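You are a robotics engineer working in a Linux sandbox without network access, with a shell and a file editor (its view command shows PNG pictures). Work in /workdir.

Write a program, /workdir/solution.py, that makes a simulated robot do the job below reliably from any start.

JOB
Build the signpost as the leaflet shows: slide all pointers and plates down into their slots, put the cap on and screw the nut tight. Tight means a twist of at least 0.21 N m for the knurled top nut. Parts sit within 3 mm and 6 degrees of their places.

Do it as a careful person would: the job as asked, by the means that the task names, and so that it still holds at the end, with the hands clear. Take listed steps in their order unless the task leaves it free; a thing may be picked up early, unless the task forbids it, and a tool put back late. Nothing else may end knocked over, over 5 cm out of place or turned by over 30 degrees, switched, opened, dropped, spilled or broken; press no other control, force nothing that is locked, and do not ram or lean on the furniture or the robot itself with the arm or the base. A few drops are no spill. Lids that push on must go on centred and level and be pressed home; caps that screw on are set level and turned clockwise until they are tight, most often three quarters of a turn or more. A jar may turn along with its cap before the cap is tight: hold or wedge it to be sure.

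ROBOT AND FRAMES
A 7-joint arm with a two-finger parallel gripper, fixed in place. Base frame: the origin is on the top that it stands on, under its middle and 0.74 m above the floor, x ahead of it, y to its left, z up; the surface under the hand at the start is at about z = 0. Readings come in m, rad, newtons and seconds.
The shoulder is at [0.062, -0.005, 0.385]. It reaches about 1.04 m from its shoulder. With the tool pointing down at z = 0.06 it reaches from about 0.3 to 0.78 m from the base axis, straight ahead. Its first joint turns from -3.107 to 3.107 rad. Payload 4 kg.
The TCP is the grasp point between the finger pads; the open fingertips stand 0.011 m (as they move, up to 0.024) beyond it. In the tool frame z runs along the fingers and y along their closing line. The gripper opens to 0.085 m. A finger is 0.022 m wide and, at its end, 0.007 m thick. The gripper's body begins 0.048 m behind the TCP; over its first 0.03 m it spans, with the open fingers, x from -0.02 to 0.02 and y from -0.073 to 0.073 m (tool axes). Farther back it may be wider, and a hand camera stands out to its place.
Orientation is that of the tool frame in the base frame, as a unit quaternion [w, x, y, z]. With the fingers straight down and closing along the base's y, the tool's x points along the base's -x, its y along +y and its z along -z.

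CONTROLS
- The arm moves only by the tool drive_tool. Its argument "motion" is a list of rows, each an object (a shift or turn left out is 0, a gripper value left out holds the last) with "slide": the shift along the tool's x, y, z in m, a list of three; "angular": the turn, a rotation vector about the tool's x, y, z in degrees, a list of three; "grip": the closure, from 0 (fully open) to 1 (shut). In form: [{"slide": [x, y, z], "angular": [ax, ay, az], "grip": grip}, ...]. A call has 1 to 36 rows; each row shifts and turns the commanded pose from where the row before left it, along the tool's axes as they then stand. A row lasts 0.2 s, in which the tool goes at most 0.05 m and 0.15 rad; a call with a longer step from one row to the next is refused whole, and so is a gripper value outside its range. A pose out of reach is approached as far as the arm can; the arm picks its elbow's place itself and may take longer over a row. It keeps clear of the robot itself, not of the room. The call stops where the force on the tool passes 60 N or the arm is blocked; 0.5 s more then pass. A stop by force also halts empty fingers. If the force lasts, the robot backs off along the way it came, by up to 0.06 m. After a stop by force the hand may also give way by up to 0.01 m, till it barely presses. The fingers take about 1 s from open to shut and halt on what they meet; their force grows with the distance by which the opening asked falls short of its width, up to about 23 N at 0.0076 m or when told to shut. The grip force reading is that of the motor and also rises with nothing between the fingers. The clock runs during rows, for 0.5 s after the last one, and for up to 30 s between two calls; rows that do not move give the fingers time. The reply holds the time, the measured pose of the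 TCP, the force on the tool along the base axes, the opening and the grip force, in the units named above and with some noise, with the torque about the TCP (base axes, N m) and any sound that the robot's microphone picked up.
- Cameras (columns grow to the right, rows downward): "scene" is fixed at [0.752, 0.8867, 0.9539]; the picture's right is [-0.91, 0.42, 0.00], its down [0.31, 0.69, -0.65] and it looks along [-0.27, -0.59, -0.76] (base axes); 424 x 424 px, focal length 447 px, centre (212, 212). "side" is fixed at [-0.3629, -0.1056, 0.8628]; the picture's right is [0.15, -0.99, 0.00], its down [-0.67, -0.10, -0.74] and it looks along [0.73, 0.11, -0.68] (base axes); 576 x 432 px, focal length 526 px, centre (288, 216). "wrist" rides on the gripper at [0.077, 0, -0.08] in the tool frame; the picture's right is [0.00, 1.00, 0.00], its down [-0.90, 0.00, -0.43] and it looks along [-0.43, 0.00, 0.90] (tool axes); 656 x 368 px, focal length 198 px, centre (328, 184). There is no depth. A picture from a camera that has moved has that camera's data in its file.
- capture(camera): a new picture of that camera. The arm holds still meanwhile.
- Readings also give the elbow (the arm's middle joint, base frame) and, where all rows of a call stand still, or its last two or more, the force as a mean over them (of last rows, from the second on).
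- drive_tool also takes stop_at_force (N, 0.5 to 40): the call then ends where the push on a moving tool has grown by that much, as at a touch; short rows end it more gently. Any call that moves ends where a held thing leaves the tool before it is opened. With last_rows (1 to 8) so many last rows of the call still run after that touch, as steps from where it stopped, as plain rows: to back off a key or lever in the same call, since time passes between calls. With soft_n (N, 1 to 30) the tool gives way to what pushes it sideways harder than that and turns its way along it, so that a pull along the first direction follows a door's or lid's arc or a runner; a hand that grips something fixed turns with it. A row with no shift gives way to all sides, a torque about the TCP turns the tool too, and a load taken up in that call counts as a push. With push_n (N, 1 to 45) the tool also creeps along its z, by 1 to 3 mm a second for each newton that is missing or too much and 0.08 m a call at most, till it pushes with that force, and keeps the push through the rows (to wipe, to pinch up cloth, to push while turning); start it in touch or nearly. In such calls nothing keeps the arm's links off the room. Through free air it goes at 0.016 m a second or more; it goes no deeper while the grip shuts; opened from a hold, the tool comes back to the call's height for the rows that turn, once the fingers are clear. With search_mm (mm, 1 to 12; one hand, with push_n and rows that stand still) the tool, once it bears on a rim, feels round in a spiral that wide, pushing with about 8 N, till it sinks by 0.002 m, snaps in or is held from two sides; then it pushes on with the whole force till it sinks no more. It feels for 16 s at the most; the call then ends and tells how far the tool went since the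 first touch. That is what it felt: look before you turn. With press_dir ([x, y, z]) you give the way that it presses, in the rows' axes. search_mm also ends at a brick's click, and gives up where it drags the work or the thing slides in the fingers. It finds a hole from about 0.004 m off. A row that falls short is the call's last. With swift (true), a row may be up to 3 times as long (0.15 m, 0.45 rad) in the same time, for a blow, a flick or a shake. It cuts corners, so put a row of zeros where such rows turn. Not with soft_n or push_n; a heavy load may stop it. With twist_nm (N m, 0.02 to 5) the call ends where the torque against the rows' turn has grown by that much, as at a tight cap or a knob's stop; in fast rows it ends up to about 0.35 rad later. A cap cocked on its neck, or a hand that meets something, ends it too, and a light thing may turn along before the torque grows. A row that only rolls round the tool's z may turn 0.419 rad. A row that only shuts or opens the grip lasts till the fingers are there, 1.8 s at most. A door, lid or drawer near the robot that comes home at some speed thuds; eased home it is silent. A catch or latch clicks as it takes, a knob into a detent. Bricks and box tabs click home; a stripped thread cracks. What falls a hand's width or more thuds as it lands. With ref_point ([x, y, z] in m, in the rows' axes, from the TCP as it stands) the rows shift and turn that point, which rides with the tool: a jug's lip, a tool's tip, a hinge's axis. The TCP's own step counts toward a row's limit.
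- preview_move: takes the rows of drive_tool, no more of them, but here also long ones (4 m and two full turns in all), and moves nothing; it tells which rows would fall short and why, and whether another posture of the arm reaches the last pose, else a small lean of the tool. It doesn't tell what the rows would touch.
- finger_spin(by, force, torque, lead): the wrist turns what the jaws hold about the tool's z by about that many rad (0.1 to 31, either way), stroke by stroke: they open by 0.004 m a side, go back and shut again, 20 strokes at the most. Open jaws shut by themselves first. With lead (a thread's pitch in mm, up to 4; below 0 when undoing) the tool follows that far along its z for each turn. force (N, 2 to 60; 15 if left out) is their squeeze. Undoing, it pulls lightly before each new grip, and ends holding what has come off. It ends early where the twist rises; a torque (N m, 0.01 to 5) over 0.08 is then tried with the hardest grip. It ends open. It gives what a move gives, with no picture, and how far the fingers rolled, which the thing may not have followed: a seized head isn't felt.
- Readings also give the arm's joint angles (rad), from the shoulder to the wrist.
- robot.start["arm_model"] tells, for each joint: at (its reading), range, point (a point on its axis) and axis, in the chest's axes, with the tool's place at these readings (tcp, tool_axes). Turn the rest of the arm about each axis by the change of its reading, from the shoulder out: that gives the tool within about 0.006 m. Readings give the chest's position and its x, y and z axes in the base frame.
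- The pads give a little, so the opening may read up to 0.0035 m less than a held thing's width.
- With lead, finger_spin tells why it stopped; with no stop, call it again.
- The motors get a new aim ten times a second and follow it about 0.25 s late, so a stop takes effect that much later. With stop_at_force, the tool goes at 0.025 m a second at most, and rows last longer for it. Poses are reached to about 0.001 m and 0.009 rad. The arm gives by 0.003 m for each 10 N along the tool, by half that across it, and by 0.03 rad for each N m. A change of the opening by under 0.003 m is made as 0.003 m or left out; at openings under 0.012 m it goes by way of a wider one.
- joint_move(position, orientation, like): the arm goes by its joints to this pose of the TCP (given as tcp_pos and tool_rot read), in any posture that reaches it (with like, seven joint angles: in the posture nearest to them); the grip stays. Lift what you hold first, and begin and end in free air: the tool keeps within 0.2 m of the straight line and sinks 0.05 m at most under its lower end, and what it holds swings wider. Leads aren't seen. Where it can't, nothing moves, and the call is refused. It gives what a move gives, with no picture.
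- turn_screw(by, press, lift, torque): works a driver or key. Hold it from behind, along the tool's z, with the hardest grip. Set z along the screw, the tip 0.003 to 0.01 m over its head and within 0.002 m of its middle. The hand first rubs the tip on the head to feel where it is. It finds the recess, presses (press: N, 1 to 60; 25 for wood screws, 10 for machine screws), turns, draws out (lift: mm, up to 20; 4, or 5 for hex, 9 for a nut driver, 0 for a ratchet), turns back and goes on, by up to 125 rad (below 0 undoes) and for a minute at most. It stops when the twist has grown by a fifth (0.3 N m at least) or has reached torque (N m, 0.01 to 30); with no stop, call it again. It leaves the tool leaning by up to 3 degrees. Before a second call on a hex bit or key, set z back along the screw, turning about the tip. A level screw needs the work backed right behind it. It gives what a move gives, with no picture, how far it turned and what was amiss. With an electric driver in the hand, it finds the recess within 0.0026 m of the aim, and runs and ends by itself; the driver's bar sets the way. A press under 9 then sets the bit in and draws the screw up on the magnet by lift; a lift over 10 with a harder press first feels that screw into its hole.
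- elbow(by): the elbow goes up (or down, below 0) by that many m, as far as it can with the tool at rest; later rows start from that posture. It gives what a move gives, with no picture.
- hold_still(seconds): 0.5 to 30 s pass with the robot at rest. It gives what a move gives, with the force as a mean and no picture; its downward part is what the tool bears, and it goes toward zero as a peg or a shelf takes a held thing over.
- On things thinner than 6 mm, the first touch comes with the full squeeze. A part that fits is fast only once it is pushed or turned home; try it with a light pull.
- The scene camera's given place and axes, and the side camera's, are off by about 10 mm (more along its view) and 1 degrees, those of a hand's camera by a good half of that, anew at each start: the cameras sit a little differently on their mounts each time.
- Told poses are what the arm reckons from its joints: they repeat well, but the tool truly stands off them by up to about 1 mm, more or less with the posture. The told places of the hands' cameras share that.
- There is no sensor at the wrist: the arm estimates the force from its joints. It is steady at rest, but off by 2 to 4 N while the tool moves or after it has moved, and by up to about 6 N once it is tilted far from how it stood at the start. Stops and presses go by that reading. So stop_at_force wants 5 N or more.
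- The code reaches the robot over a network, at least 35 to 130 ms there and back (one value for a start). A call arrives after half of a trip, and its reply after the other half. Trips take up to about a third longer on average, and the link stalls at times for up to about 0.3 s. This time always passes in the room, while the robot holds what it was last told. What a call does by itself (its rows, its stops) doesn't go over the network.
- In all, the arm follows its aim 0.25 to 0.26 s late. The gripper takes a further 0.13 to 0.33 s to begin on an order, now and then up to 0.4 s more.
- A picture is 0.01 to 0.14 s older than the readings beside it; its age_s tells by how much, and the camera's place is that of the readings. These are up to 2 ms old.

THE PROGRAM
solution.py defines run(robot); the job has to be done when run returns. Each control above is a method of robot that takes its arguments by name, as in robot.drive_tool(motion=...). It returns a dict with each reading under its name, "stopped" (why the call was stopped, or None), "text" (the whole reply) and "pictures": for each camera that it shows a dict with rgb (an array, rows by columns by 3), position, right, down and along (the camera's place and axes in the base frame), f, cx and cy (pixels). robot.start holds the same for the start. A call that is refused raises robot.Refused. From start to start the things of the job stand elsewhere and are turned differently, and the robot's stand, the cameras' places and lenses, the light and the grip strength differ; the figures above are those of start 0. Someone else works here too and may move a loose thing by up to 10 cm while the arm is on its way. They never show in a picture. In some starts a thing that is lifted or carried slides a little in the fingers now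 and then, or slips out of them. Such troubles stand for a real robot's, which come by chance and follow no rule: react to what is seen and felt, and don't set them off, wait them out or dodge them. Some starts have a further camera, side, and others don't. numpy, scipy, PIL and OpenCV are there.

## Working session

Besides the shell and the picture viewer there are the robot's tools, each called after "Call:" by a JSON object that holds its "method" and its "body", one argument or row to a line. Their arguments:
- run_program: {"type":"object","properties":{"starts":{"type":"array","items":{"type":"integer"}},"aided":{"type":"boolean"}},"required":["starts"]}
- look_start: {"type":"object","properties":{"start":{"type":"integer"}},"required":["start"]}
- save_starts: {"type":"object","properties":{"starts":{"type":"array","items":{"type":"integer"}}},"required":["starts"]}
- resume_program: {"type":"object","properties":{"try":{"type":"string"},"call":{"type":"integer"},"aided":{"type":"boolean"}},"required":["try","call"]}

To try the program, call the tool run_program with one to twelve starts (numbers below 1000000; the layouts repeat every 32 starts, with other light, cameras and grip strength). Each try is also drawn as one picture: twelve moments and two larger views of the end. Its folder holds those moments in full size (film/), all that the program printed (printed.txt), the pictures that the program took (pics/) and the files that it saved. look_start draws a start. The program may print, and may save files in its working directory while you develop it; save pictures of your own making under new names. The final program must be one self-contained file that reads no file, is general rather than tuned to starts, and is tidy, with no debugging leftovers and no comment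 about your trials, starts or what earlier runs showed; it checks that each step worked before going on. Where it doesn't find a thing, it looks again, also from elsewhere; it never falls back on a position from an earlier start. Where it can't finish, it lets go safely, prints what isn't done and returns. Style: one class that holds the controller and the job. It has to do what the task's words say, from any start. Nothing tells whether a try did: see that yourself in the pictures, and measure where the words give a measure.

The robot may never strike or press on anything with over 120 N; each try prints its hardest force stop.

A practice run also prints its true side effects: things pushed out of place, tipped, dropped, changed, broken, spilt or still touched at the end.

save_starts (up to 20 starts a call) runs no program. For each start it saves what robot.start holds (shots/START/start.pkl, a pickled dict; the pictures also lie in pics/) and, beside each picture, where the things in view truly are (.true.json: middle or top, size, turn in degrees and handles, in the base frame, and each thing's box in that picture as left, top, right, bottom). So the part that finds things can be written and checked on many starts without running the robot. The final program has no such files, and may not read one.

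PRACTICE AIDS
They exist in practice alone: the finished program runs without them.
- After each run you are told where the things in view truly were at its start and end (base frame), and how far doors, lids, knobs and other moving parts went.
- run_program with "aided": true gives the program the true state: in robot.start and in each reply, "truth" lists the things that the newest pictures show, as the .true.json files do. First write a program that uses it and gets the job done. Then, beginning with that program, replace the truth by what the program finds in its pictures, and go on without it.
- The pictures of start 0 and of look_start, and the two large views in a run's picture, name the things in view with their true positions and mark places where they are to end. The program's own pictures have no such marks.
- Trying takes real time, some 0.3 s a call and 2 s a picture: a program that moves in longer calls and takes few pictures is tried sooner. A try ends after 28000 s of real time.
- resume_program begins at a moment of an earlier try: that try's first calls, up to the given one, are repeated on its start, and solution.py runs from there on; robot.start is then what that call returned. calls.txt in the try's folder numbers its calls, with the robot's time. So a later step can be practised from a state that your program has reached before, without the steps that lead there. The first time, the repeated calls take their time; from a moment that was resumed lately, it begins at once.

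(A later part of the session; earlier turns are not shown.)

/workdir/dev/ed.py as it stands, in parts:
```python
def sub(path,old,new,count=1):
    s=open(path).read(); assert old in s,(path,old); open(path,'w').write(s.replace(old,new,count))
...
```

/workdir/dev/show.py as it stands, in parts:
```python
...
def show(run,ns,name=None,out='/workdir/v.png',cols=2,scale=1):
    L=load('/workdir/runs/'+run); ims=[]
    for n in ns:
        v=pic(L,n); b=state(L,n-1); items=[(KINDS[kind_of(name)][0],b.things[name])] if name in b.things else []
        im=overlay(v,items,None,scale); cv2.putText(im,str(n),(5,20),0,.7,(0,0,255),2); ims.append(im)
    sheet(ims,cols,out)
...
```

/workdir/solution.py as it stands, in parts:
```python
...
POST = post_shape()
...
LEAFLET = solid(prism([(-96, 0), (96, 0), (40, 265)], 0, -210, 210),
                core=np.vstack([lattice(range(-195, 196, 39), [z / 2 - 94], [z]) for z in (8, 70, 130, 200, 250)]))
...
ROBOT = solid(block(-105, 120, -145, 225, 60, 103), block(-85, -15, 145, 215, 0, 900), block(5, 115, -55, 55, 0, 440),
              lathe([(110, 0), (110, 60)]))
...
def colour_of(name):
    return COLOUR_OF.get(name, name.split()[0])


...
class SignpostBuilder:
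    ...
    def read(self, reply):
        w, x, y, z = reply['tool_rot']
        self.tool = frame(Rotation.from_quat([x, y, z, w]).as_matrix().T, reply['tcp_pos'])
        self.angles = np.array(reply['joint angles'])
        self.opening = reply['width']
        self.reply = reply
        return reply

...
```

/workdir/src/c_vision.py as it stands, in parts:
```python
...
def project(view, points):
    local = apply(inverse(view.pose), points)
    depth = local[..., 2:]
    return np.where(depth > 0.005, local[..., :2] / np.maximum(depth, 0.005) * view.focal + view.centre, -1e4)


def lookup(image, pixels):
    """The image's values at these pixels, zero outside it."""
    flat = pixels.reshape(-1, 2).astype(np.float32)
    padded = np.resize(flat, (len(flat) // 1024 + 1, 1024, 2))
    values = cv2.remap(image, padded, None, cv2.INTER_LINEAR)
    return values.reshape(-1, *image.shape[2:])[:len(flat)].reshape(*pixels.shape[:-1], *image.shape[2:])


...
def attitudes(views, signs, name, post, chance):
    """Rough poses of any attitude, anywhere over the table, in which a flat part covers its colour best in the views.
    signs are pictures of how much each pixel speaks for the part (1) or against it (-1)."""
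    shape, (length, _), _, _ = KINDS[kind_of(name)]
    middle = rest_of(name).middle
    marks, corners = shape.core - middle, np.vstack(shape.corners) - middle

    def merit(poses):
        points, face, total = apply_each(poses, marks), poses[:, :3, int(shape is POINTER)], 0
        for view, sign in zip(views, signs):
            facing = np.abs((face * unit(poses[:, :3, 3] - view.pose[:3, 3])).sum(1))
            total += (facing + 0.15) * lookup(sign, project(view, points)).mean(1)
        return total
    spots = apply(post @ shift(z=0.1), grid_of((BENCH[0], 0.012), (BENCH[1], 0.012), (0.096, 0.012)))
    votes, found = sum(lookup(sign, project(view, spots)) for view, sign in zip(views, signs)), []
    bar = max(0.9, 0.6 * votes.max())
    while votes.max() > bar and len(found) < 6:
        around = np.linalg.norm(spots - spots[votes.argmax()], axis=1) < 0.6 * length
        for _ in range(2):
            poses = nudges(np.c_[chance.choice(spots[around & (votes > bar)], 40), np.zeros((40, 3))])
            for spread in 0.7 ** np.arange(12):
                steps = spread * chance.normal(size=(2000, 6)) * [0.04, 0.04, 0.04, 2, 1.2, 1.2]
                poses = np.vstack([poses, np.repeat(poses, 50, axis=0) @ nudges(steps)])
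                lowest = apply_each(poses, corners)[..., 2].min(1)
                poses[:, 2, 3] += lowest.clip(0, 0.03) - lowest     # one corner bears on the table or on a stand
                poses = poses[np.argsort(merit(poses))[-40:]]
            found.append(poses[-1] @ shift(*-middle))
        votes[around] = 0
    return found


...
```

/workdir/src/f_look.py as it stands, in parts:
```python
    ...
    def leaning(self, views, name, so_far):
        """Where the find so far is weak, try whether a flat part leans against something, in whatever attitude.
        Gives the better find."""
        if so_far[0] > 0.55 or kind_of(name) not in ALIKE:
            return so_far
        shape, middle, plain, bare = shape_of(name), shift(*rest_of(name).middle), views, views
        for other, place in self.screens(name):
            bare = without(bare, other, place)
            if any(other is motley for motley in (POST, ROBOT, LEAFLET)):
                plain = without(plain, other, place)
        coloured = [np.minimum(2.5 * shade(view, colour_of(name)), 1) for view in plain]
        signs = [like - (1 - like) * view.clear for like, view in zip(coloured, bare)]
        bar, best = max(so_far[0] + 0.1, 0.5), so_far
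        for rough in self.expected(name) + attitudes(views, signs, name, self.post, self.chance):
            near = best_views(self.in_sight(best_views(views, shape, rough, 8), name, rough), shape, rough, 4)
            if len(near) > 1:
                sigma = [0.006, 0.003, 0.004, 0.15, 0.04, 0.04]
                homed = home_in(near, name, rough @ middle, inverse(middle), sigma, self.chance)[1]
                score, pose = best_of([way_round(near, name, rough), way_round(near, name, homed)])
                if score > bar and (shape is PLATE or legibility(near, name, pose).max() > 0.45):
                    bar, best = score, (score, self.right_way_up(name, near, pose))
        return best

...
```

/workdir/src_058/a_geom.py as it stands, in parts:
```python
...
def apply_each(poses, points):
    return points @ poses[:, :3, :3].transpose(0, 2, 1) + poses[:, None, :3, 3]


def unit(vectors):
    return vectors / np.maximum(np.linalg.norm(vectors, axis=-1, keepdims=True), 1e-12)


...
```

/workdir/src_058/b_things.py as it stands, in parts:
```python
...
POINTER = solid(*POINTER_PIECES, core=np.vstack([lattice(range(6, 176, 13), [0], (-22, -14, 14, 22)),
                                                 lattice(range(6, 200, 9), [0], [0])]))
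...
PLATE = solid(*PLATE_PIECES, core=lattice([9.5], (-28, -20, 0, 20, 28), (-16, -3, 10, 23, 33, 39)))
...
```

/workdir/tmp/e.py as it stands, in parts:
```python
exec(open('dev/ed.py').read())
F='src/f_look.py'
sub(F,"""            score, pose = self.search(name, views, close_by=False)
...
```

```bash
cd /workdir && sed -n 1,250p src/g_job.py
```

```text
    # ------------------------------------------------------------ planning

    def pick_costs(self, name, pose, boxes):
        """For each hold on the part at this pose: the tool's poses before, at and after the grasp, and a cost."""
        kind = kind_of(name)
        holds = HOLDS[kind]
        at = pose @ holds.tipped @ holds.grip
        tips = np.array([(x, y, 1) for x in (-0.011, 0.011) for y in (-0.5, 0.5)])
        tips = tips * np.c_[np.ones(len(at)), holds.width + 0.01, fingertip(holds.width)][:, None]
        lift = np.maximum(0, 0.0005 - at[:, 2, 3] - (tips @ at[:, 2, :3, None])[..., 0].min(1))
        at[:, 2, 3] += lift
        costs = np.where(lift <= holds.spare + 0.001, holds.cost + 80 * lift, np.inf)
        costs[holds.tipped[:, 2, 2] < 1] += np.inf if pose[2, 2] < 0.95 else 3 * (pose[2, 3] > 0.036)
        itself = [box(pose, *bounds) for bounds in BULK[kind]]
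        others = [b for b in boxes if b is not TABLE]
        snug = min(self.hand_gap(pose[None], others, BALLS[kind])[0], 0) - 0.002
        out = np.tile(shift(z=LIFT), (len(at), 1, 1))
        covered = self.hand_gap([shift(z=0.03), shift(z=LIFT)] @ pose, others, BALLS[kind]).min() < snug
        for gape in np.unique(holds.gape):
            rows = np.flatnonzero((holds.gape == gape) & np.isfinite(costs))
            if len(rows):
                balls, shut = hand_balls(gape), hand_balls(holds.width[rows[0]])
                gap = np.min([self.hand_gap(at[rows] @ shift(z=-back), others, balls) for back in (0, 0.025, BACK)]
                             + [self.hand_gap(at[rows], others, shut),
                                gaps(carried(at[rows], balls[PAD_BALLS:]), [TABLE] + itself) + 0.001,
                                gaps(carried(at[rows], balls[:PAD_BALLS]), [TABLE] + itself) + 0.006], 0)
                above = np.where(covered, 0, self.hand_gap(out[rows] @ at[rows], others, shut))
                gap = np.where(above > 0.002, np.minimum(gap, above), gap)
                costs[rows] += np.where(gap > 0.002, 3 * np.maximum(0, 1 - gap / 0.012) ** 2, np.inf)
                for row in rows[(above <= 0.002) & (gap > 0.002)]:      # from under something: back the way it came
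                    way = np.array([shift(*-back * at[row, :3, 2]) for back in (0.012, 0.025, 0.038, BACK)])
                    room = self.hand_gap(way @ pose, others, BALLS[kind])
                    out[row] = way[-1]
                    costs[row] += 2 if room.min() > snug and room[-1] > 0.002 else np.inf
        return np.stack([at @ shift(z=-BACK), at, out @ at], 1), costs

    def sight_cost(self, kind, grip):
        """How badly the hand's camera sees, in this grip, the T that has to go into the slot."""
        if kind in ('cap', 'nut'):
            return 0
        camera = grip @ self.mount
        ends = apply(inverse(camera), [(0.004 + 0.005 * (kind == 'plate'), 0, UNDERSIDE[kind] * s) for s in (1, -1)])
        angles = np.degrees(np.arctan2(ends[:, 1], ends[:, 2]))
        ahead = camera[0, 3]
        edge_on = (-0.013 if kind == 'pointer' else -0.006) < ahead < 0.022
        if edge_on or angles.min() < -38 or angles.max() > (6 if kind == 'pointer' else 28):
            return np.inf
        if kind == 'plate':
            return abs(ahead) / 0.1
        return abs(ahead + 0.03) / 0.04 + (ahead > 0) + (max(0, grip[0, 3] - 0.04) / 0.03) ** 1.5

    def ways_in(self, name, grips, gape):
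        """Chains of tool poses that take the part down the post in these grips: the chains, their costs,
        the grip and the seat of each, and how far above that seat the hand lets go."""
        kind, rise = kind_of(name), rise_of(name)
        turns = {'cap': range(0, 360, 90), 'nut': range(0, 360, 30)}.get(kind, [0])
        shorts = [s for s in (0, 0.012, 0.025, 0.05, 0.075, 0.1, 0.125) if s == 0 or s < rise - ENGAGED]
        ways = list(product(range(len(grips)), [seat_of(name) @ turn('z', t) for t in turns], shorts))
        chains = np.array([[shift(z=h) @ self.post @ seat @ grips[k] for h in (rise + HOVER, rise, short, short)]
                           for k, seat, short in ways])
        chains[:, 3] = chains[:, 3] @ shift(z=-BACK)
        boxes, balls = self.obstacles([name]), hand_balls(gape)
        gap = np.min([self.hand_gap(chains[:, k], boxes, balls[PAD_BALLS:]) for k in range(4)]
                     + [self.hand_gap(chains[:, 2], boxes, balls[:PAD_BALLS]) + 0.003], 0)
        costs = np.array([15 * short + 0.3 * (short > 0) + (short > rise - 0.055 > 0) for _, _, short in ways])
        return chains, np.where(gap > 0.004, costs + np.maximum(0, 1 - gap / 0.012), np.inf), ways

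    def working_costs(self, name):
        """For each hold: how much more than in the best one it costs to fit the part to the post in it."""
        holds = HOLDS[kind_of(name)]
        rows = np.flatnonzero(holds.fits)
        chains, costs, ways = self.ways_in(name, holds.grip[rows], holds.gape[rows[0]])
        owners = np.array([way[0] for way in ways])
        sight = np.array([self.sight_cost(kind_of(name), grip) for grip in holds.grip[rows]])
        costs = self.reach_costs(chains, costs + sight[owners])
        boxes, balls = self.obstacles([name]), hand_balls(holds.gape[rows[0]])
        best = np.full(len(holds.fits), np.inf)
        for k, row in enumerate(rows):
            choice = self.choose(chains, np.where(owners == k, costs, np.inf), boxes, balls, 0)
            if choice:
                best[row] = costs[choice[0]]
        return best - min(best.min(), 100)

    def with_sign(self, names):
        """The things as they will stand once these parts are on the post."""
        return {**self.things, **{name: self.post @ seat_of(name) for name in names}}

    def ease_of(self, name, things, more=()):
        """How well the part can be picked up among these things and more boxes: 2 well, 1 just, 0 not."""
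        boxes = self.obstacles([name], things) + list(more)
        chains, costs = self.pick_costs(name, things[name], boxes)
        costs += SETTING_DOWN[kind_of(name)].min(0)
        for ease, limit in ((2, 5), (1, np.inf)):
            if self.choose(chains, np.where(costs < limit, costs, np.inf), boxes, hand_balls(0.05), 0):
                return ease
        return 0

    def in_the_way(self, name):
        """A loose part that bars the way to this one, or that this one would land on or shut in; else None."""
        after, bulk = self.with_sign([name]), np.array(BULK[kind_of(name)])
        fall = [box(shift(z=up) @ after[name], *bounds) for up in (0, 0.05) for bounds in bulk]
        berth = [box(after[name], low - 20, high + 20) for low, high in bulk]
        for other in self.loose(name):
            under = gaps(carried(self.things[other][None], BALLS[kind_of(other)]), fall)[0] < 0.012
            if under or self.ease_of(other, after, berth) < self.ease_of(other, self.things):
                return self.barring(other) or other
        return self.barring(name)

    def barring(self, name):
        """A loose part that has to go before this one can be picked up, or else dragged; None if there is none."""
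        if name not in self.things:
            return None
        loose = sorted(self.loose(name), key=lambda other: self.apart(name, other))
        for possible, gone in product((self.ease_of, self.drags), [[]] + [[other] for other in loose] + [loose]):
            if possible(name, {other: pose for other, pose in self.things.items() if other not in gone}):
                return next((other for other in gone if self.ease_of(other, self.things)), None)
        return None

    def drags(self, name, things):
        """Ways to move a part along the table, to where a hold can reach it. The shut fingers press on it and draw it,
        or they shove it from behind. Gives chains of tool poses, their costs and whether they press; or None."""
        kind, pose, boxes = kind_of(name), things[name], self.obstacles([name], things)
        others, middle = [b for b in boxes if b is not TABLE], middle_of(name, pose)
        body = carried(pose[None], BALLS[kind])[0]
        if (body[:, 2] - body[:, 3]).min() > 0.006:
            return None
        spots = [middle + x * pose[:3, 0] for x in {'pointer': (0, -0.085, 0.06, 0.085), 'nut': ()}.get(kind, [0])]
        hands = np.array([shift(z=0.004 + 0.011 * np.sin(np.radians(lean))) @ turn('z', side) @ turn('y', 180 + lean)
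                          @ turn('z', roll) @ shift(z=-fingertip(0))
                          for lean, side, roll in product((0, 25, 50, 70), range(0, 360, 30), range(0, 360, 90))])
        moves = []
        for side, length in product(range(0, 360, 30), (0.03, 0.06, 0.09)):
            way = turn('z', heading(pose) + side)[:3, 0]
            path = np.array([shift(*share * length * way) @ pose for share in (0, 0.3, 0.6, 1)])
            room = np.array([gaps(carried(path, BALLS[kind]), [b]) for b in others + ROBOT_STAND])
            if (room < np.minimum(room[:, :1], 0.005) - 0.002).any():      # it would run into something
                continue
            before, after = (max(0.15, abs(np.linalg.norm(spot) - 0.52)) for spot in (middle, middle + length * way))
            ease = self.ease_of(name, {**things, name: path[-1]})
            if not ease and after > before + 0.002:     # further from the ring where the arm works best
                continue
            cost = 10 * length + 40 * after - 20 * room[:, -1].min() - 3 * ease
            trailed = [spot for spot in spots if (spot - middle) @ way >= 0.6 * np.linalg.norm(spot - middle)]
            moves += [(shift(*spot[:2], (body[:, 2] + body[:, 3]).max()) @ hand, length * way, cost, True)
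                      for spot in trailed for hand in hands if hand[2, 2] < -0.8]
            behind = middle - way * (((middle - body[:, :3]) @ way + body[:, 3]).max() + 0.016)
            moves += [(shift(*behind[:2]) @ hand, (length + 0.01) * way, cost + hand[:3, 2] @ -way, False)
                      for hand in hands if kind != 'pointer']
        if not moves:
            return None
        chains = np.array([[start @ shift(z=-0.03), start, shift(*way / 2) @ start, shift(*way) @ start,
                            shift(*way) @ start @ shift(z=-0.03)] for start, way, *_ in moves])
        itself, balls = [box(pose, *bounds) for bounds in BULK[kind]], hand_balls(0)
        gap = np.min([self.hand_gap(chains[:, k], others, balls) for k in range(5)]
                     + [gaps(carried(chains[:, 1], balls), [TABLE] + itself) + 0.003], 0)
        costs = np.array([move[2] for move in moves]) + 3 * chains[:, 0, 2, 2] + np.maximum(0, 1 - gap / 0.012)
        costs[gap <= 0.004] = np.inf
        return self.choose(chains, costs, boxes, balls) and (chains, costs, [move[3] for move in moves])

    def parking_costs(self, name, worth):
        """Ways to set the held part down where it can be taken up well, given the cost of each hold from then on:
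        chains of tool poses, their costs, and the part's poses."""
        kind, grip = kind_of(name), inverse(self.in_hand)
        holds, stance = HOLDS[kind], STANCES[kind][SETTING_DOWN[kind][:, self.hold].argmin()][0]
        now = [b for b in self.obstacles() if b is not TABLE]
        others = now + self.obstacles(things=self.with_sign(list(STEPS)[:list(STEPS).index(name)]))[1:]
        spots = apply(self.post, np.insert(grid_of((BENCH[0] - 0.12, 0.05), (BENCH[1] - 0.12, 0.05)), 2, 0, axis=1))
        spots = spots[np.abs(np.linalg.norm(spots, axis=1) - 0.52) < 0.24]
        poses = np.array([shift(*spot) @ turn('z', t) @ stance for spot in spots for t in range(0, 360, 30)])
        room = self.hand_gap(poses, others, BALLS[kind])
        poses, room = poses[room > 0.025], room[room > 0.025]
        at = poses @ grip
        chains = np.stack([shift(z=LIFT) @ at, at, at @ shift(z=-BACK)], 1)
        gap = np.min([self.hand_gap(chains[:, k], now, hand_balls(holds.gape[self.hold])) for k in range(3)], 0)
        way = np.linalg.norm(at[:, :3, 3] - self.tool[:3, 3], axis=1)
        inset = (BENCH - np.abs(apply_each(inverse(self.post) @ poses, rest_of(name).middle[None])[:, 0, :2])).min(1)
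        costs = 2 * (1 - room / FAR) + way + 3 * ramp(inset, 0.25, 0.12)        # well away from the table's edges
        costs = self.reach_costs(chains, np.where(gap > 0.012, costs, np.inf))
        worth = worth + self.pick_costs(name, shift(0.6) @ stance, [])[1]
        rows = np.argsort(worth)[:np.isfinite(worth).sum()]
        again = np.full(len(poses), 30.0)
        for row in [*rows[:10], *rows[10:66:7]]:
            at = poses @ holds.grip[row]
            clear = np.isfinite(costs) & (self.hand_gap(at, others, hand_balls(holds.gape[row])) > 0.015)
            again = np.minimum(again, self.reach_costs(np.stack([at @ shift(z=-BACK), at], 1),
                                                       np.where(clear, worth[row], np.inf)))
        return chains, costs + again, poses

    def hold_costs(self, name):
        """For each hold: what it costs from there to the post, with or without a new grasp on the way."""
        working = self.working_costs(name)
        return np.minimum(working, REGRASP + SETTING_DOWN[kind_of(name)].min(0)), working

    # ------------------------------------------------------------ handling

    def check_grip(self):
        """Make sure that the part is still between the fingers."""
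        name, width = self.held, HOLDS[kind_of(self.held)].width[self.hold]
        if not 0.5 * width < self.opening < width + 0.004 or self.opening < width - 0.006:
            if name != self.on_post:
                last = self.tool @ self.in_hand
                self.things[name] = shift(*middle_of(name, last)[:2]) @ turn('z', heading(last)) @ rest_of(name).pose
            self.held = None
            raise Setback(f'the {name} is not in the hand')

    def pick(self, name, views, extra):
        """Grasp and lift the part, in the best hold by its own cost and the extra one."""
        kind = kind_of(name)
        holds, shape = HOLDS[kind], KINDS[kind].shape
        chains, costs = self.pick_costs(name, self.things[name], self.obstacles([name]))
        choice = self.choose(chains, costs + extra, self.obstacles(), hand_balls(0.05))
        if choice is None:
            ways = self.barring(name) is None and self.drags(name, self.things)
            if ways:
                self.drag(name, *ways)
            raise Setback(f'no hold on the {name} was in reach')
        self.set_fingers(holds.gape[choice[0]])
        hold = self.go_to_best(chains, np.where(holds.gape == holds.gape[choice[0]], costs + extra, np.inf))
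        views = self.in_sight(views + [self.look()], name, self.things[name])
        pose = polish(views, name, self.things[name])[1]
        if best_views(views[-1:], shape, pose, 1) and likeness(views[-1:], shape, colour_of(name), pose) < 0.15:
            raise Setback(f'the {name} has been moved')
        self.things[name] = pose
        before, at, lifted = self.pick_costs(name, pose, self.obstacles([name]))[0][hold]
        self.move(before)
        stopped = self.drive([at], step=0.005, stop_at_force=8)
        if stopped and np.linalg.norm(self.tool[:3, 3] - at[:3, 3]) > 0.003:
            self.drive([before])
            raise Setback(f'the hand met something on its way to the {name}')
        self.set_fingers(0)
        self.held, self.hold = name, hold
        self.grasped = self.squared(inverse(self.tool) @ pose @ holds.tipped[hold], inverse(holds.grip[hold]))
        self.in_hand = self.grasped
        try:
            self.check_grip()
        except Setback:
            self.things[name] = pose
            self.set_fingers(holds.gape[hold])
            self.drive([before])
            raise
        self.move(lifted, step=0.008, stop_at_force=15)
        self.check_grip()

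    @staticmethod
    def squared(in_hand, nominal):
        """The pose in the hand once the pads have centred the part and turned it parallel to themselves."""
        step = step_of(in_hand @ inverse(nominal))
        return nudge(step * [1, 0, 1, 0, 1, 0]) @ nominal
```

```bash
cd /workdir && sed -n 250,481p src/g_job.py; cat tmp/s5.py tmp/s6.py
```

```text
    def drag(self, name, chains, costs, pressing):
        """Move a part along the table, in the best of these ways."""
        self.set_fingers(0)
        index = self.go_to_best(chains, costs)
        start, way = chains[index, 1], chains[index, 3, :3, 3] - chains[index, 1, :3, 3]
        self.move(start, step=0.005, stop_at_force=8)
        if pressing[index]:
            self.drive([shift(z=-start[2, 3]) @ start], step=0.003, stop_at_force=6)
        self.drive([shift(*way) @ self.aim], step=0.005, **({'push_n': 7} if pressing[index] else {'stop_at_force': 8}))
        self.things[name], self.aim = shift(*way) @ self.things[name], self.tool
        self.move(self.aim @ shift(z=-0.03))

    def let_go(self, pose):
        """Open the hand on a part that now rests at this pose, and draw back from it."""
        name = self.held
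        self.set_fingers(HOLDS[kind_of(name)].gape[self.hold])
        self.things[name], self.held = pose, None
        self.move(self.aim @ shift(z=-BACK), step=0.01)

    def park(self):
        """Set the held part down on a free spot of the table."""
        chains, costs, poses = self.parking_costs(self.held, self.hold_costs(self.held)[0])
        pose = poses[self.go_to_best(chains, costs, 0.3)]
        self.gauge()
        at = pose @ inverse(self.in_hand)
        if not self.drive([shift(z=0.03) @ at, shift(z=0.005) @ at], step=0.004, stop_at_force=8):
            self.drive([shift(z=-0.0025) @ at], step=0.001, stop_at_force=5)
        self.check_grip()
        self.let_go(pose)

    def fetch(self, name):
        """Take the part in a hold that suits the post, setting it down to grasp it anew where that is needed."""
        for _ in range(5):
            costs, working = self.hold_costs(name)
            if self.held is None:
                self.pick(name, self.locate(name), costs)
            if working[self.hold] < REGRASP + 1:
                return
            self.park()
        raise Setback(f'no good hold on the {name}')

    def make_way(self, name):
        """Move the parts that are in this one's way to free spots."""
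        for _ in range(6):
            other = self.in_the_way(name)
            if other is None:
                return
            self.pick(other, self.locate(other), SETTING_DOWN[kind_of(other)].min(0))
            self.park()

    def feel_in(self, seat, depth):
        """Lower the held part by small steps, steered by eye and pressing only lightly, until it has gone in by
        that depth. Tells whether it has."""
        kind = kind_of(self.held)
        mouth, foot = shift(z=rise_of(self.held)) @ seat, shift(z=UNDERSIDE[kind])
        press = np.clip(0.085e-3 / max(abs(inverse(self.in_hand)[0, 3]), 0.01), 0.0012, 0.0017)
        sightings, lowest, stuck = [], np.inf, 0
        while stuck < 7:
            if len(sightings) < 3:
                sightings.append(self.sight_post(self.look()))
            goal = shift(*np.mean(sightings, 0)) @ self.post @ mouth @ foot
            error = step_of(inverse(goal) @ self.tool @ self.in_hand @ foot)
            if error[2] < -depth:
                return True
            stuck = 0 if error[2] < lowest - 0.0004 else stuck + 1
            lowest = min(lowest, error[2])
            lead = (self.aim[:3, 3] - self.tool[:3, 3]) @ goal[:3, :3]
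            change = -error * (1 if error[2] > 0.008 else 0.5)
            if error[2] < 0.002:
                change[:2] = np.clip(change[:2] + lead[:2], -0.001, 0.001) - lead[:2]
            change[2] = -lead[2] - max(press, 0.7 * (error[2] - 0.002))
            aim = goal @ nudge(change) @ inverse(goal) @ self.aim
            ring = [shift(*0.0003 * stuck * np.array([np.cos(a), np.sin(a)])) @ aim
                    for a in np.arange(8) * np.pi / 3] if stuck > 1 else []
            stopped = self.drive([*ring, aim], step=0.005, stop_at_force=15)
            self.check_grip()
            if stopped:
                break
        return False

    def over_seat(self, name, travel_cost):
        """Bring the held part over its place. Gives its seat, and how far above it the hand is to let go."""
        chains, costs, ways = self.ways_in(name, [inverse(self.in_hand)], HOLDS[kind_of(name)].gape[self.hold])
        _, seat, short = ways[self.go_to_best(chains, costs, travel_cost)]
        return seat, NUT_START - NUT_SEAT if kind_of(name) == 'nut' else short

    def fit_in(self, name):
        """Take the held part to the post and slide it down as far as the hand can follow."""
        rise = rise_of(name)
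        self.over_seat(name, 0.1)
        for _ in range(2):
            if not self.gauge():
                break
            seat, short = self.over_seat(name, 1)

            def height():
                return (self.tool @ self.in_hand)[2, 3] - seat[2, 3]
            self.on_post, self.things[name] = name, shift(z=rise) @ self.post @ seat
            if self.feel_in(seat, rise - 0.002 if kind_of(name) == 'cap' else 0.005):
                self.drive([shift(z=short - height() - 0.001) @ self.aim], step=0.005, stop_at_force=7)
                self.check_grip()
                if height() < max(short + 0.004, rise - 0.055):
                    return self.let_go(shift(z=max(height(), 0)) @ self.post @ seat)
            self.move(shift(z=rise + HOVER - height()) @ self.aim, step=0.005)
            self.on_post = None
        self.park()
        raise Setback(f'the {name} would not go in')

    def press_down(self, name, height):
        """Push a part that hangs in its slot down with the shut fingers, close to the post."""
        kind, seat, balls = kind_of(name), self.post @ seat_of(name), hand_balls(0)
        ways = list(product(PRESS_AT[kind], range(0, 360, 30), range(0, 91, 15), range(0, 360, 90)))
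        at = np.array([seat @ shift(*spot) @ turn('z', side) @ turn('y', 180 + lean) @ turn('z', roll)
                       for spot, side, lean, roll in ways]) @ shift(z=0.007 - fingertip(0))
        chains = np.stack([shift(z=up) @ at for up in (height + 0.03, height / 2 + 0.008, 0.008)], 1)
        gap = np.min([self.hand_gap(chains[:, k], self.obstacles([name]), balls) for k in range(3)]
                     + [gaps(carried(chains[:, 2], balls[PAD_BALLS:]), [box(seat, *b) for b in BULK[kind]])], 0)
        costs = [30 * spot[0] + lean / 40 + abs(np.sin(np.radians(side)) * np.sin(np.radians(2 * lean)))
                 + 0.5 * (side > 0) for spot, side, lean, _ in ways]
        self.set_fingers(0)
        index = self.go_to_best(chains, np.where(gap > 0.003, costs + np.maximum(0, 1 - gap / 0.012), np.inf))
        self.drive([shift(z=0.004) @ at[index]], step=0.005, stop_at_force=12)
        self.move(chains[index, 0])

    def screw(self, height):
        """Turn the nut, which sits this far above the cap, on by some turns. Tells whether it has come tight."""
        level = NUT_SEAT + np.clip(height, 0, NUT_START - NUT_SEAT) + fingertip(0.03) + 0.005
        at = np.array([self.post @ shift(z=level) @ turn('z', t) @ turn('x', 180) for t in range(0, 360, 15)])
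        chains = np.stack([shift(z=BACK) @ at, at], 1)
        angles, costs = self.posture_costs(chains)
        self.set_fingers(HOLDS['nut'].gape[0])
        roll = np.abs(angles[np.arange(len(at)), costs.argmin(1), 0, 6])
        self.move(at[self.go_to_best(chains, roll)], step=0.008, stop_at_force=8)
        stopped = self.read(self.robot.finger_spin(by=15, torque=0.7 * TWIST, lead=1000 * PITCH))['stopped']
        self.aim = self.tool
        tight = 'torque asked' in (stopped or '') and self.tighten()
        self.set_fingers(HOLDS['nut'].gape[0])
        self.move(shift(z=BACK) @ self.aim)
        return tight

    def tighten(self):
        """Turn the seated nut slowly in the hardest grip until its twist is felt, and on until it is finger tight and
        the pads slip. Tells whether the twist was felt."""
        self.move(self.aim @ turn('z', np.degrees(min(self.angles[6], 0))))     # room for the wrist to roll
        self.set_fingers(0)
        roll = [{'angular': [0, 0, 1.5]}] * 36
        felt = self.read(self.robot.drive_tool(motion=roll, twist_nm=TWIST))['stopped']
        self.read(self.robot.drive_tool(motion=roll))
        self.aim = self.tool
        return bool(felt)

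    def send_home(self, name):
        """Look how the part sits on the post, and press or screw it down until it is home."""
        loose = kind_of(name) == 'nut'
        for go in range(8 if loose else 3):
            height = self.height_on_post(name)
            if height is None:
                self.on_post = None
                del self.things[name]
                raise Setback(f'the {name} is not on the post')
            home = height < 0.0025 + 0.001 * min(go, 2) and not loose       # what won't yield is the picture's error
            self.things[name][2, 3] = seat_of(name)[2, 3] + (0 if home else height)
            if home:
                self.on_post = None
                return
            if kind_of(name) == 'nut':
                loose = not self.screw(height)
            else:
                self.press_down(name, height)
        raise Setback(f'the {name} did not go home')

    # ------------------------------------------------------------ the job

    def get_bearings(self):
        """Find the post and everything round it."""
        views = self.find_post()
        doubtful = self.survey(views, SURVEY_ORDER)
        self.refine_post(views)
        for name in doubtful:
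            if name in STEPS:
                with suppress(Setback):         # it may show once the parts round it are gone
                    self.locate(name)

    def build(self, name):
        """One part of the leaflet's steps."""
        if self.held not in (None, name):
            self.park()
        if self.on_post != name:
            if self.held is None:
                self.make_way(name)
            self.fetch(name)
            self.fit_in(name)
        self.send_home(name)
        self.done.append(name)

    def recover(self):
        """After a setback: get the hand into free air, and see whether it still holds its part."""
        if self.held:
            with suppress(Setback):
                self.check_grip()
        if self.held and self.on_post:
            level = seat_of(self.held)[2, 3] + rise_of(self.held) + HOVER
            self.drive([shift(z=level - (self.tool @ self.in_hand)[2, 3]) @ self.aim], step=0.005, stop_at_force=20)
            self.on_post = None
        else:
            ways = np.array([shift(z=0.03) @ self.aim, self.aim @ shift(z=-0.03)])
            gap = self.hand_gap(ways, self.obstacles(), self.own_balls())
            self.drive([ways[gap.argmax()]], step=0.01, stop_at_force=10)

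    def attempt(self, step, *given):
        """Take up to twenty goes at a step. Tells whether one worked."""
        self.shunned = []
        for _ in range(20):
            try:
                step(*given)
                return True
            except (Setback, self.robot.Refused) as setback:
                print(f'Setback: {setback}.')
                self.shunned.append(self.goal)
                self.recover()
        return False

    def work(self):
        """The whole job. If a step fails for good, set down what is in the hand and tell what is left."""
        if not (self.attempt(self.get_bearings) and all(self.attempt(self.build, name) for name in STEPS)):
            self.attempt(lambda: self.held and self.park())
            print('Not done:', ', '.join(name for name in STEPS if name not in self.done))


def run(robot):
    SignpostBuilder(robot).work()
exec(open('/workdir/dev/show.py').read())
def test(run,name,n,ns,reps=6):
    L=load('/workdir/runs/'+run); b=state(L,n); L['mount']=b.mount; b.things.pop(name,None)
    ns=[p['n'] for p in L['views'] if p['cam']=='wrist' and ns[0]<=p['n']<=ns[1]]
    V=[pic(L,k) for k in ns]; c=np.array(L['truth'][name]['centre']); out=[]; t0=time.time()
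    for rep in range(reps):
        s,P=b.leaning(V,name,(0,None)); out.append('-' if P is None else '%.2f/%d'%(s,np.linalg.norm(apply(P,[.1025,0,0])-c)*1000))
    print(run,ns,'%.1fs'%((time.time()-t0)/reps),*out,flush=True)
test('061_start134','brown pointer',57,(36,42))
test('061_start134','brown pointer',57,(17,26))
test('061_start134','brown pointer',57,(58,64))
test('062_start140','yellow pointer',69,(70,79))
test('062_start140','yellow pointer',69,(38,52))
test('062_start140','yellow pointer',69,(53,69))
exec(open('/workdir/dev/show.py').read())
ims=[]
_att=attitudes
def attitudes(views,signs,name,post,chance):
    R=_att(views,signs,name,post,chance)
    for P in R: print('  rough',((apply(P,[.1025,0,0])-c)*1000).round(),round(heading(P)),round(angle_between(P[:3,0],UP)))
    for v,s in zip(views,signs):
        u=np.clip(project(v,c).astype(int),110,[546,258]); bx=(u[0]-110,u[1]-110,u[0]+110,u[1]+110)
        ims.append(overlay(v,[(POINTER,P) for P in R[:2]],bx,1)); ims.append(cv2.cvtColor((127+127*s[bx[1]:bx[3],bx[0]:bx[2]]).astype(np.uint8),cv2.COLOR_GRAY2BGR))
    return R
def test(run,name,n,ns):
    global c
    L=load('/workdir/runs/'+run); b=state(L,n); L['mount']=b.mount; b.things.pop(name,None)
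    ns=[p['n'] for p in L['views'] if p['cam']=='wrist' and ns[0]<=p['n']<=ns[1]]
    V=[pic(L,k) for k in ns]; c=np.array(L['truth'][name]['centre']); print(run,b.leaning(V,name,(0,None))[0])
test('062_start140','yellow pointer',69,(53,69))
test('062_start140','yellow pointer',69,(70,79))
test('061_start134','brown pointer',57,(58,64))
sheet(ims,6,'v.png')
```

```bash
cd /workdir && cp tmp/final_059.py solution.py && export OMP_NUM_THREADS=1 && python - <<'E'
exec(open('dev/ed.py').read())
sub('src/f_look.py',"""            if any(other is motley for motley in (POST, ROBOT, LEAFLET)):
""","""            if other is LEAFLET or (colour_of(name) == 'white' and (other is POST or other is ROBOT)):
""")
E
time python tmp/s5.py
```

```text
061_start134 [38, 41] 3.9s - - - 0.69/1 - -
061_start134 [18, 21, 24, 26] 5.3s 0.69/1 0.69/1 0.69/1 0.69/1 0.69/1 0.69/1
061_start134 [59, 63] 1.6s 0.59/1 0.59/1 - - 0.59/1 -
062_start140 [74, 79] 0.8s - - - - - -
062_start140 [42, 47] 1.9s 0.63/9 - - - 0.60/9 -
062_start140 [53, 58, 62, 64, 67, 69] 4.1s - - - - - -
real	1m48.720s
user	1m41.568s
sys	0m6.392s
```

```bash
cd /workdir && export OMP_NUM_THREADS=1 && time python tmp/s6.py
```

```text
  rough [48.  2.  2.] 26 39
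  rough [47.  1.  3.] 28 38
  rough [57. -2. -4.] 24 48
  rough [45. -2. -3.] 26 38
  rough [147. 178. -17.] -73 140
  rough [158. 179.   6.] 105 42
062_start140 0
  rough [ 37. -24. -17.] 171 135
  rough [ 39. -22. -10.] 180 144
  rough [ 37. -24. -17.] 171 135
  rough [ 37. -25. -18.] 173 137
062_start140 0
  rough [-162.   83.   20.] 162 45
  rough [-155.   81.    8.] 162 47
  rough [-246.  -37.  -65.] 2 91
  rough [-247.  -38.  -66.] 3 91
  rough [-236.  -39.   -6.] 17 132
  rough [-0. 22. 25.] 90 39
061_start134 0.5910925365928479
real	0m7.103s
user	0m7.076s
sys	0m0.390s
```

View /workdir/v.png

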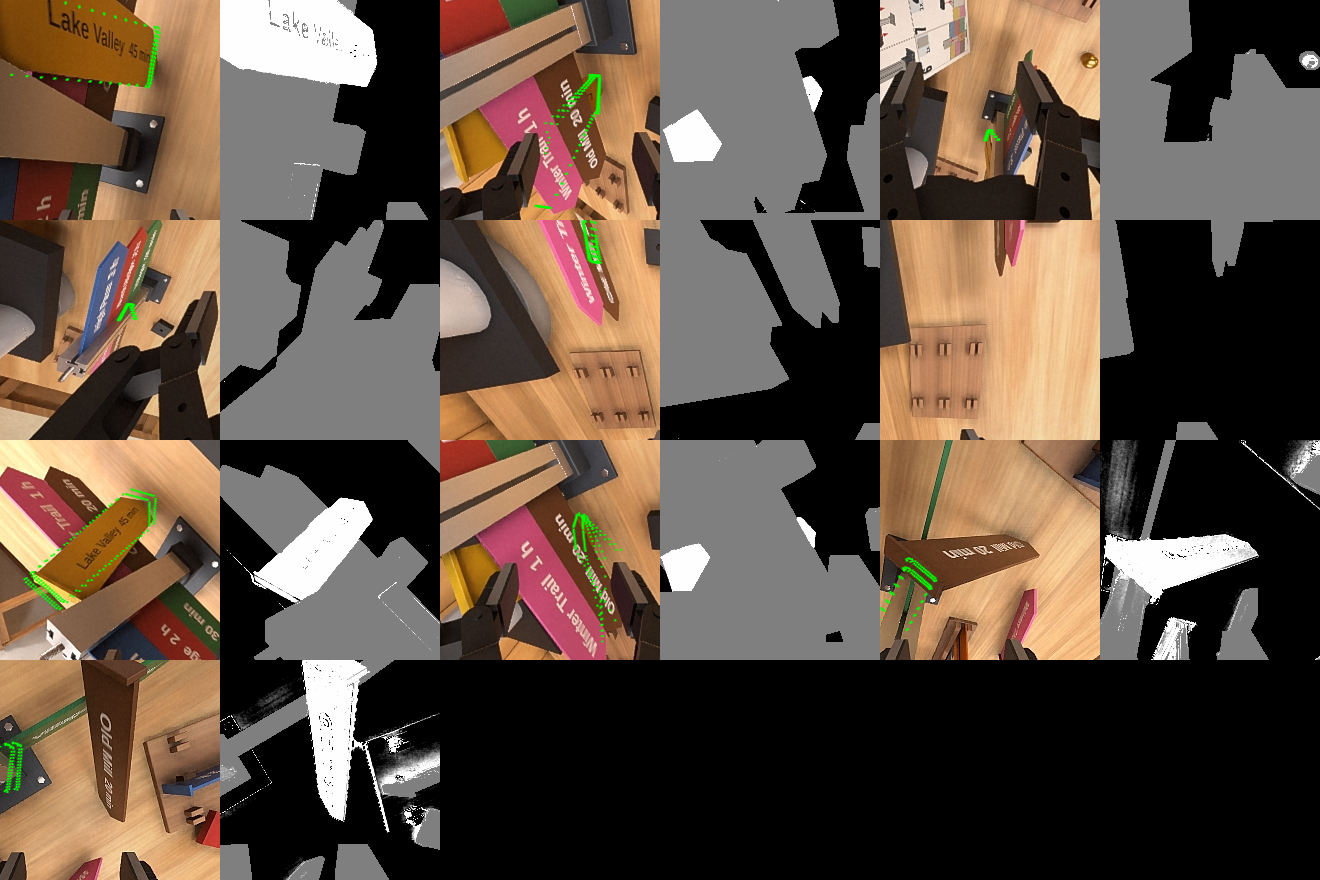

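```bash
cd /workdir && export OMP_NUM_THREADS=1 && cp -r src src_063 && python - <<'E'
exec(open('dev/ed.py').read())
sub('src/c_vision.py',"""    def merit(poses):
        points, face, total = apply_each(poses, marks), poses[:, :3, int(shape is POINTER)], 0
        for view, sign in zip(views, signs):
            facing = np.abs((face * unit(poses[:, :3, 3] - view.pose[:3, 3])).sum(1))
            total += (facing + 0.15) * lookup(sign, project(view, points)).mean(1)
        return total
""","""    def merit(poses, spot):
        points, face, total = apply_each(poses, marks), poses[:, :3, int(shape is POINTER)], 0
        for view, sign in zip(views, signs):
            sight = poses[:, :3, 3] - view.pose[:3, 3]
            nearness = np.linalg.norm(spot - view.pose[:3, 3]) / np.linalg.norm(sight, axis=1)
            area = (np.abs((face * unit(sight)).sum(1)) + 0.15) * np.minimum(nearness, 1.5) ** 2
            total += area * lookup(sign, project(view, points)).mean(1)
        return total
""")
sub('src/c_vision.py',"""        around = np.linalg.norm(spots - spots[votes.argmax()], axis=1) < 0.6 * length
""","""        spot = spots[votes.argmax()]
        around = np.linalg.norm(spots - spot, axis=1) < 0.6 * length
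""")
sub('src/c_vision.py',"np.argsort(merit(poses))[-40:]","np.argsort(merit(poses, spot))[-40:]")
E
time python tmp/s5.py
```

```text
061_start134 [38, 41] 3.7s - - - - - -
061_start134 [18, 21, 24, 26] 5.4s 0.69/1 0.69/1 0.69/1 0.69/1 0.69/1 0.69/1
061_start134 [59, 63] 2.7s 0.66/0 0.59/1 0.66/0 0.66/0 0.59/1 0.66/0
062_start140 [74, 79] 0.8s - - - - - -
062_start140 [42, 47] 4.0s 0.80/1 0.78/2 0.78/1 0.78/1 0.78/1 0.78/1
062_start140 [53, 58, 62, 64, 67, 69] 3.4s - - - - - -
real	2m3.742s
user	1m53.279s
sys	0m7.336s
```

```bash
cd /workdir && export OMP_NUM_THREADS=1 && sed -i "s/^test('062_start140','yellow pointer',69,(53,69))/test('061_start134','brown pointer',57,(36,42))\ntest('062_start140','yellow pointer',69,(53,69))/; /(58,64)/d" tmp/s6.py && time python tmp/s6.py
```

```text
  rough [-1. 17. 24.] 88 43
  rough [-2. 15. 21.] 88 43
  rough [-2. 16. 23.] 89 43
  rough [-1. 16. 23.] 88 43
  rough [-2.  8. 13.] 89 43
  rough [-2.  9. 15.] 88 43
061_start134 0
  rough [14. 12. 26.] 70 19
  rough [12. 14. 29.] 64 20
  rough [ 7. 18. 39.] 74 19
  rough [ 9. 18. 39.] 63 21
  rough [ 10. 157.   4.] 110 56
  rough [153. 162.  11.] 132 43
062_start140 0
  rough [-11.  17.  34.] 72 18
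  rough [-11.  19.  39.] 64 19
  rough [-9. 19. 38.] 64 19
  rough [-9. 19. 38.] 62 19
062_start140 0
real	0m10.167s
user	0m9.167s
sys	0m0.804s
```

View /workdir/v.png

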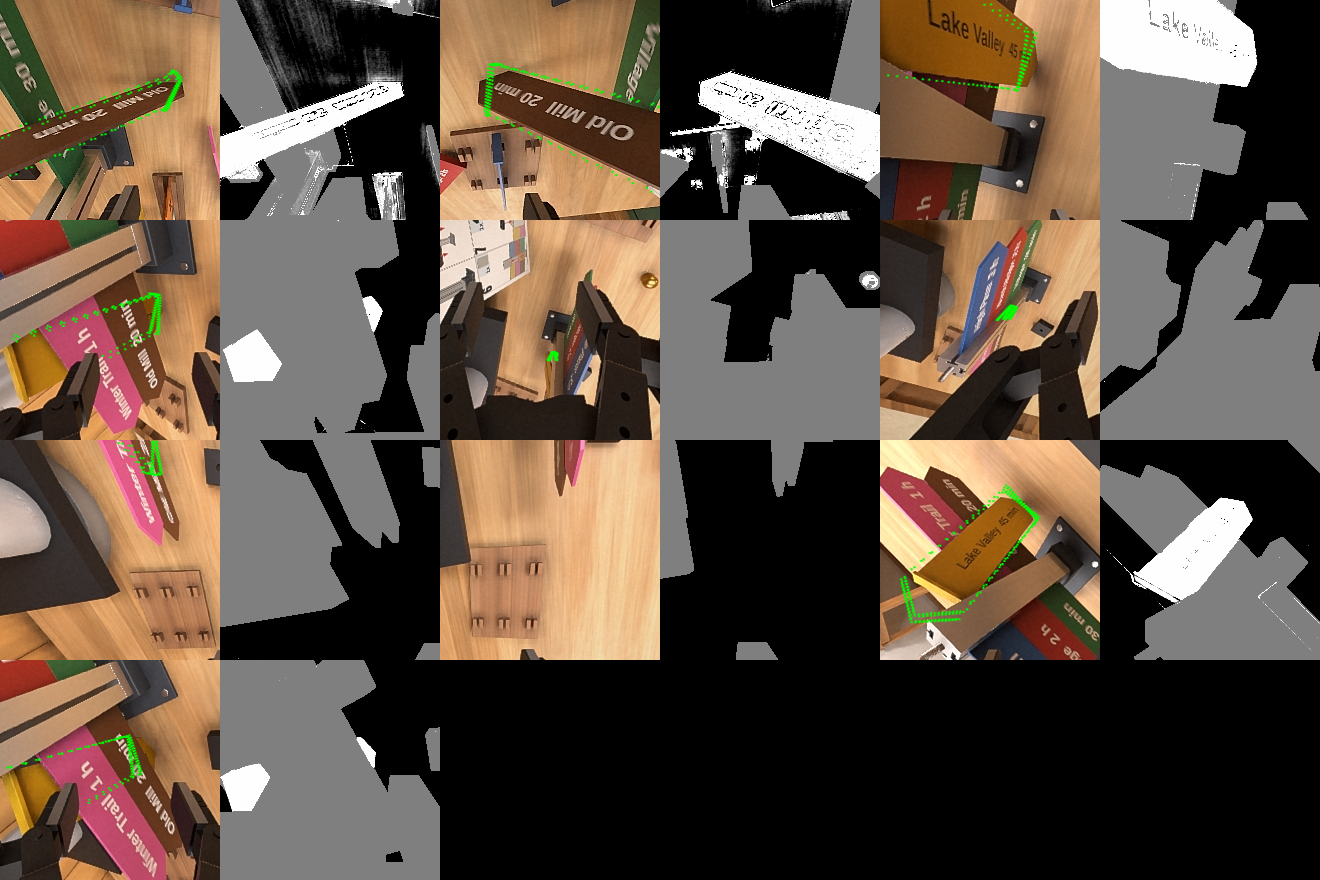

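```bash
cd /workdir && export OMP_NUM_THREADS=1 && python - <<'E'
exec(open('dev/ed.py').read())
sub('src/c_vision.py',"""    marks, corners = shape.core - middle, np.vstack(shape.corners) - middle
""","""    marks, corners = np.vstack([shape.core, shape.points[::3]]) - middle, np.vstack(shape.corners) - middle
""")
E
python - <<'E'
exec(open('/workdir/dev/show.py').read())
print(POINTER.points.shape,POINTER.core.shape,PLATE.points.shape)
E
time python tmp/s6.py; time python tmp/s5.py
```

```text
(179, 3) (78, 3) (192, 3)
  rough [-1. 20. 24.] 92 42
  rough [-1. 21. 23.] 91 39
  rough [ 0. 20. 21.] 88 41
  rough [ 1. 20. 20.] 87 42
  rough [ 1. 20. 20.] 89 40
  rough [ 30.  19. -17.] -113 116
061_start134 0.6865774733596357
  rough [28. 27. 32.] 69 31
  rough [26. 11. 38.] 56 22
  rough [26. 28. 34.] 72 30
  rough [23. 29. 34.] 74 31
  rough [144. 195.  -3.] 96 38
  rough [139. 196.  -4.] 91 37
062_start140 0
  rough [11. 33. 33.] 86 35
  rough [ 5. 32. 31.] 91 35
  rough [11. 34. 32.] 85 35
  rough [-20.  19.  27.] 112 26
062_start140 0
061_start134 [38, 41] 5.1s 0.69/1 0.69/1 0.69/1 0.69/1 0.69/1 0.69/1
061_start134 [18, 21, 24, 26] 5.7s - 0.68/1 0.68/0 0.67/0 0.68/1 0.68/1
061_start134 [59, 63] 2.7s 0.66/0 - 0.66/0 - - -
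062_start140 [74, 79] 1.3s - - - - - -
062_start140 [42, 47] 3.7s 0.74/4 0.77/1 0.72/5 0.80/1 0.78/1 0.78/1
062_start140 [53, 58, 62, 64, 67, 69] 5.5s - - - - - -
real	0m14.219s
user	0m12.780s
sys	0m0.989s

real	2m27.234s
user	2m18.726s
sys	0m9.118s
```

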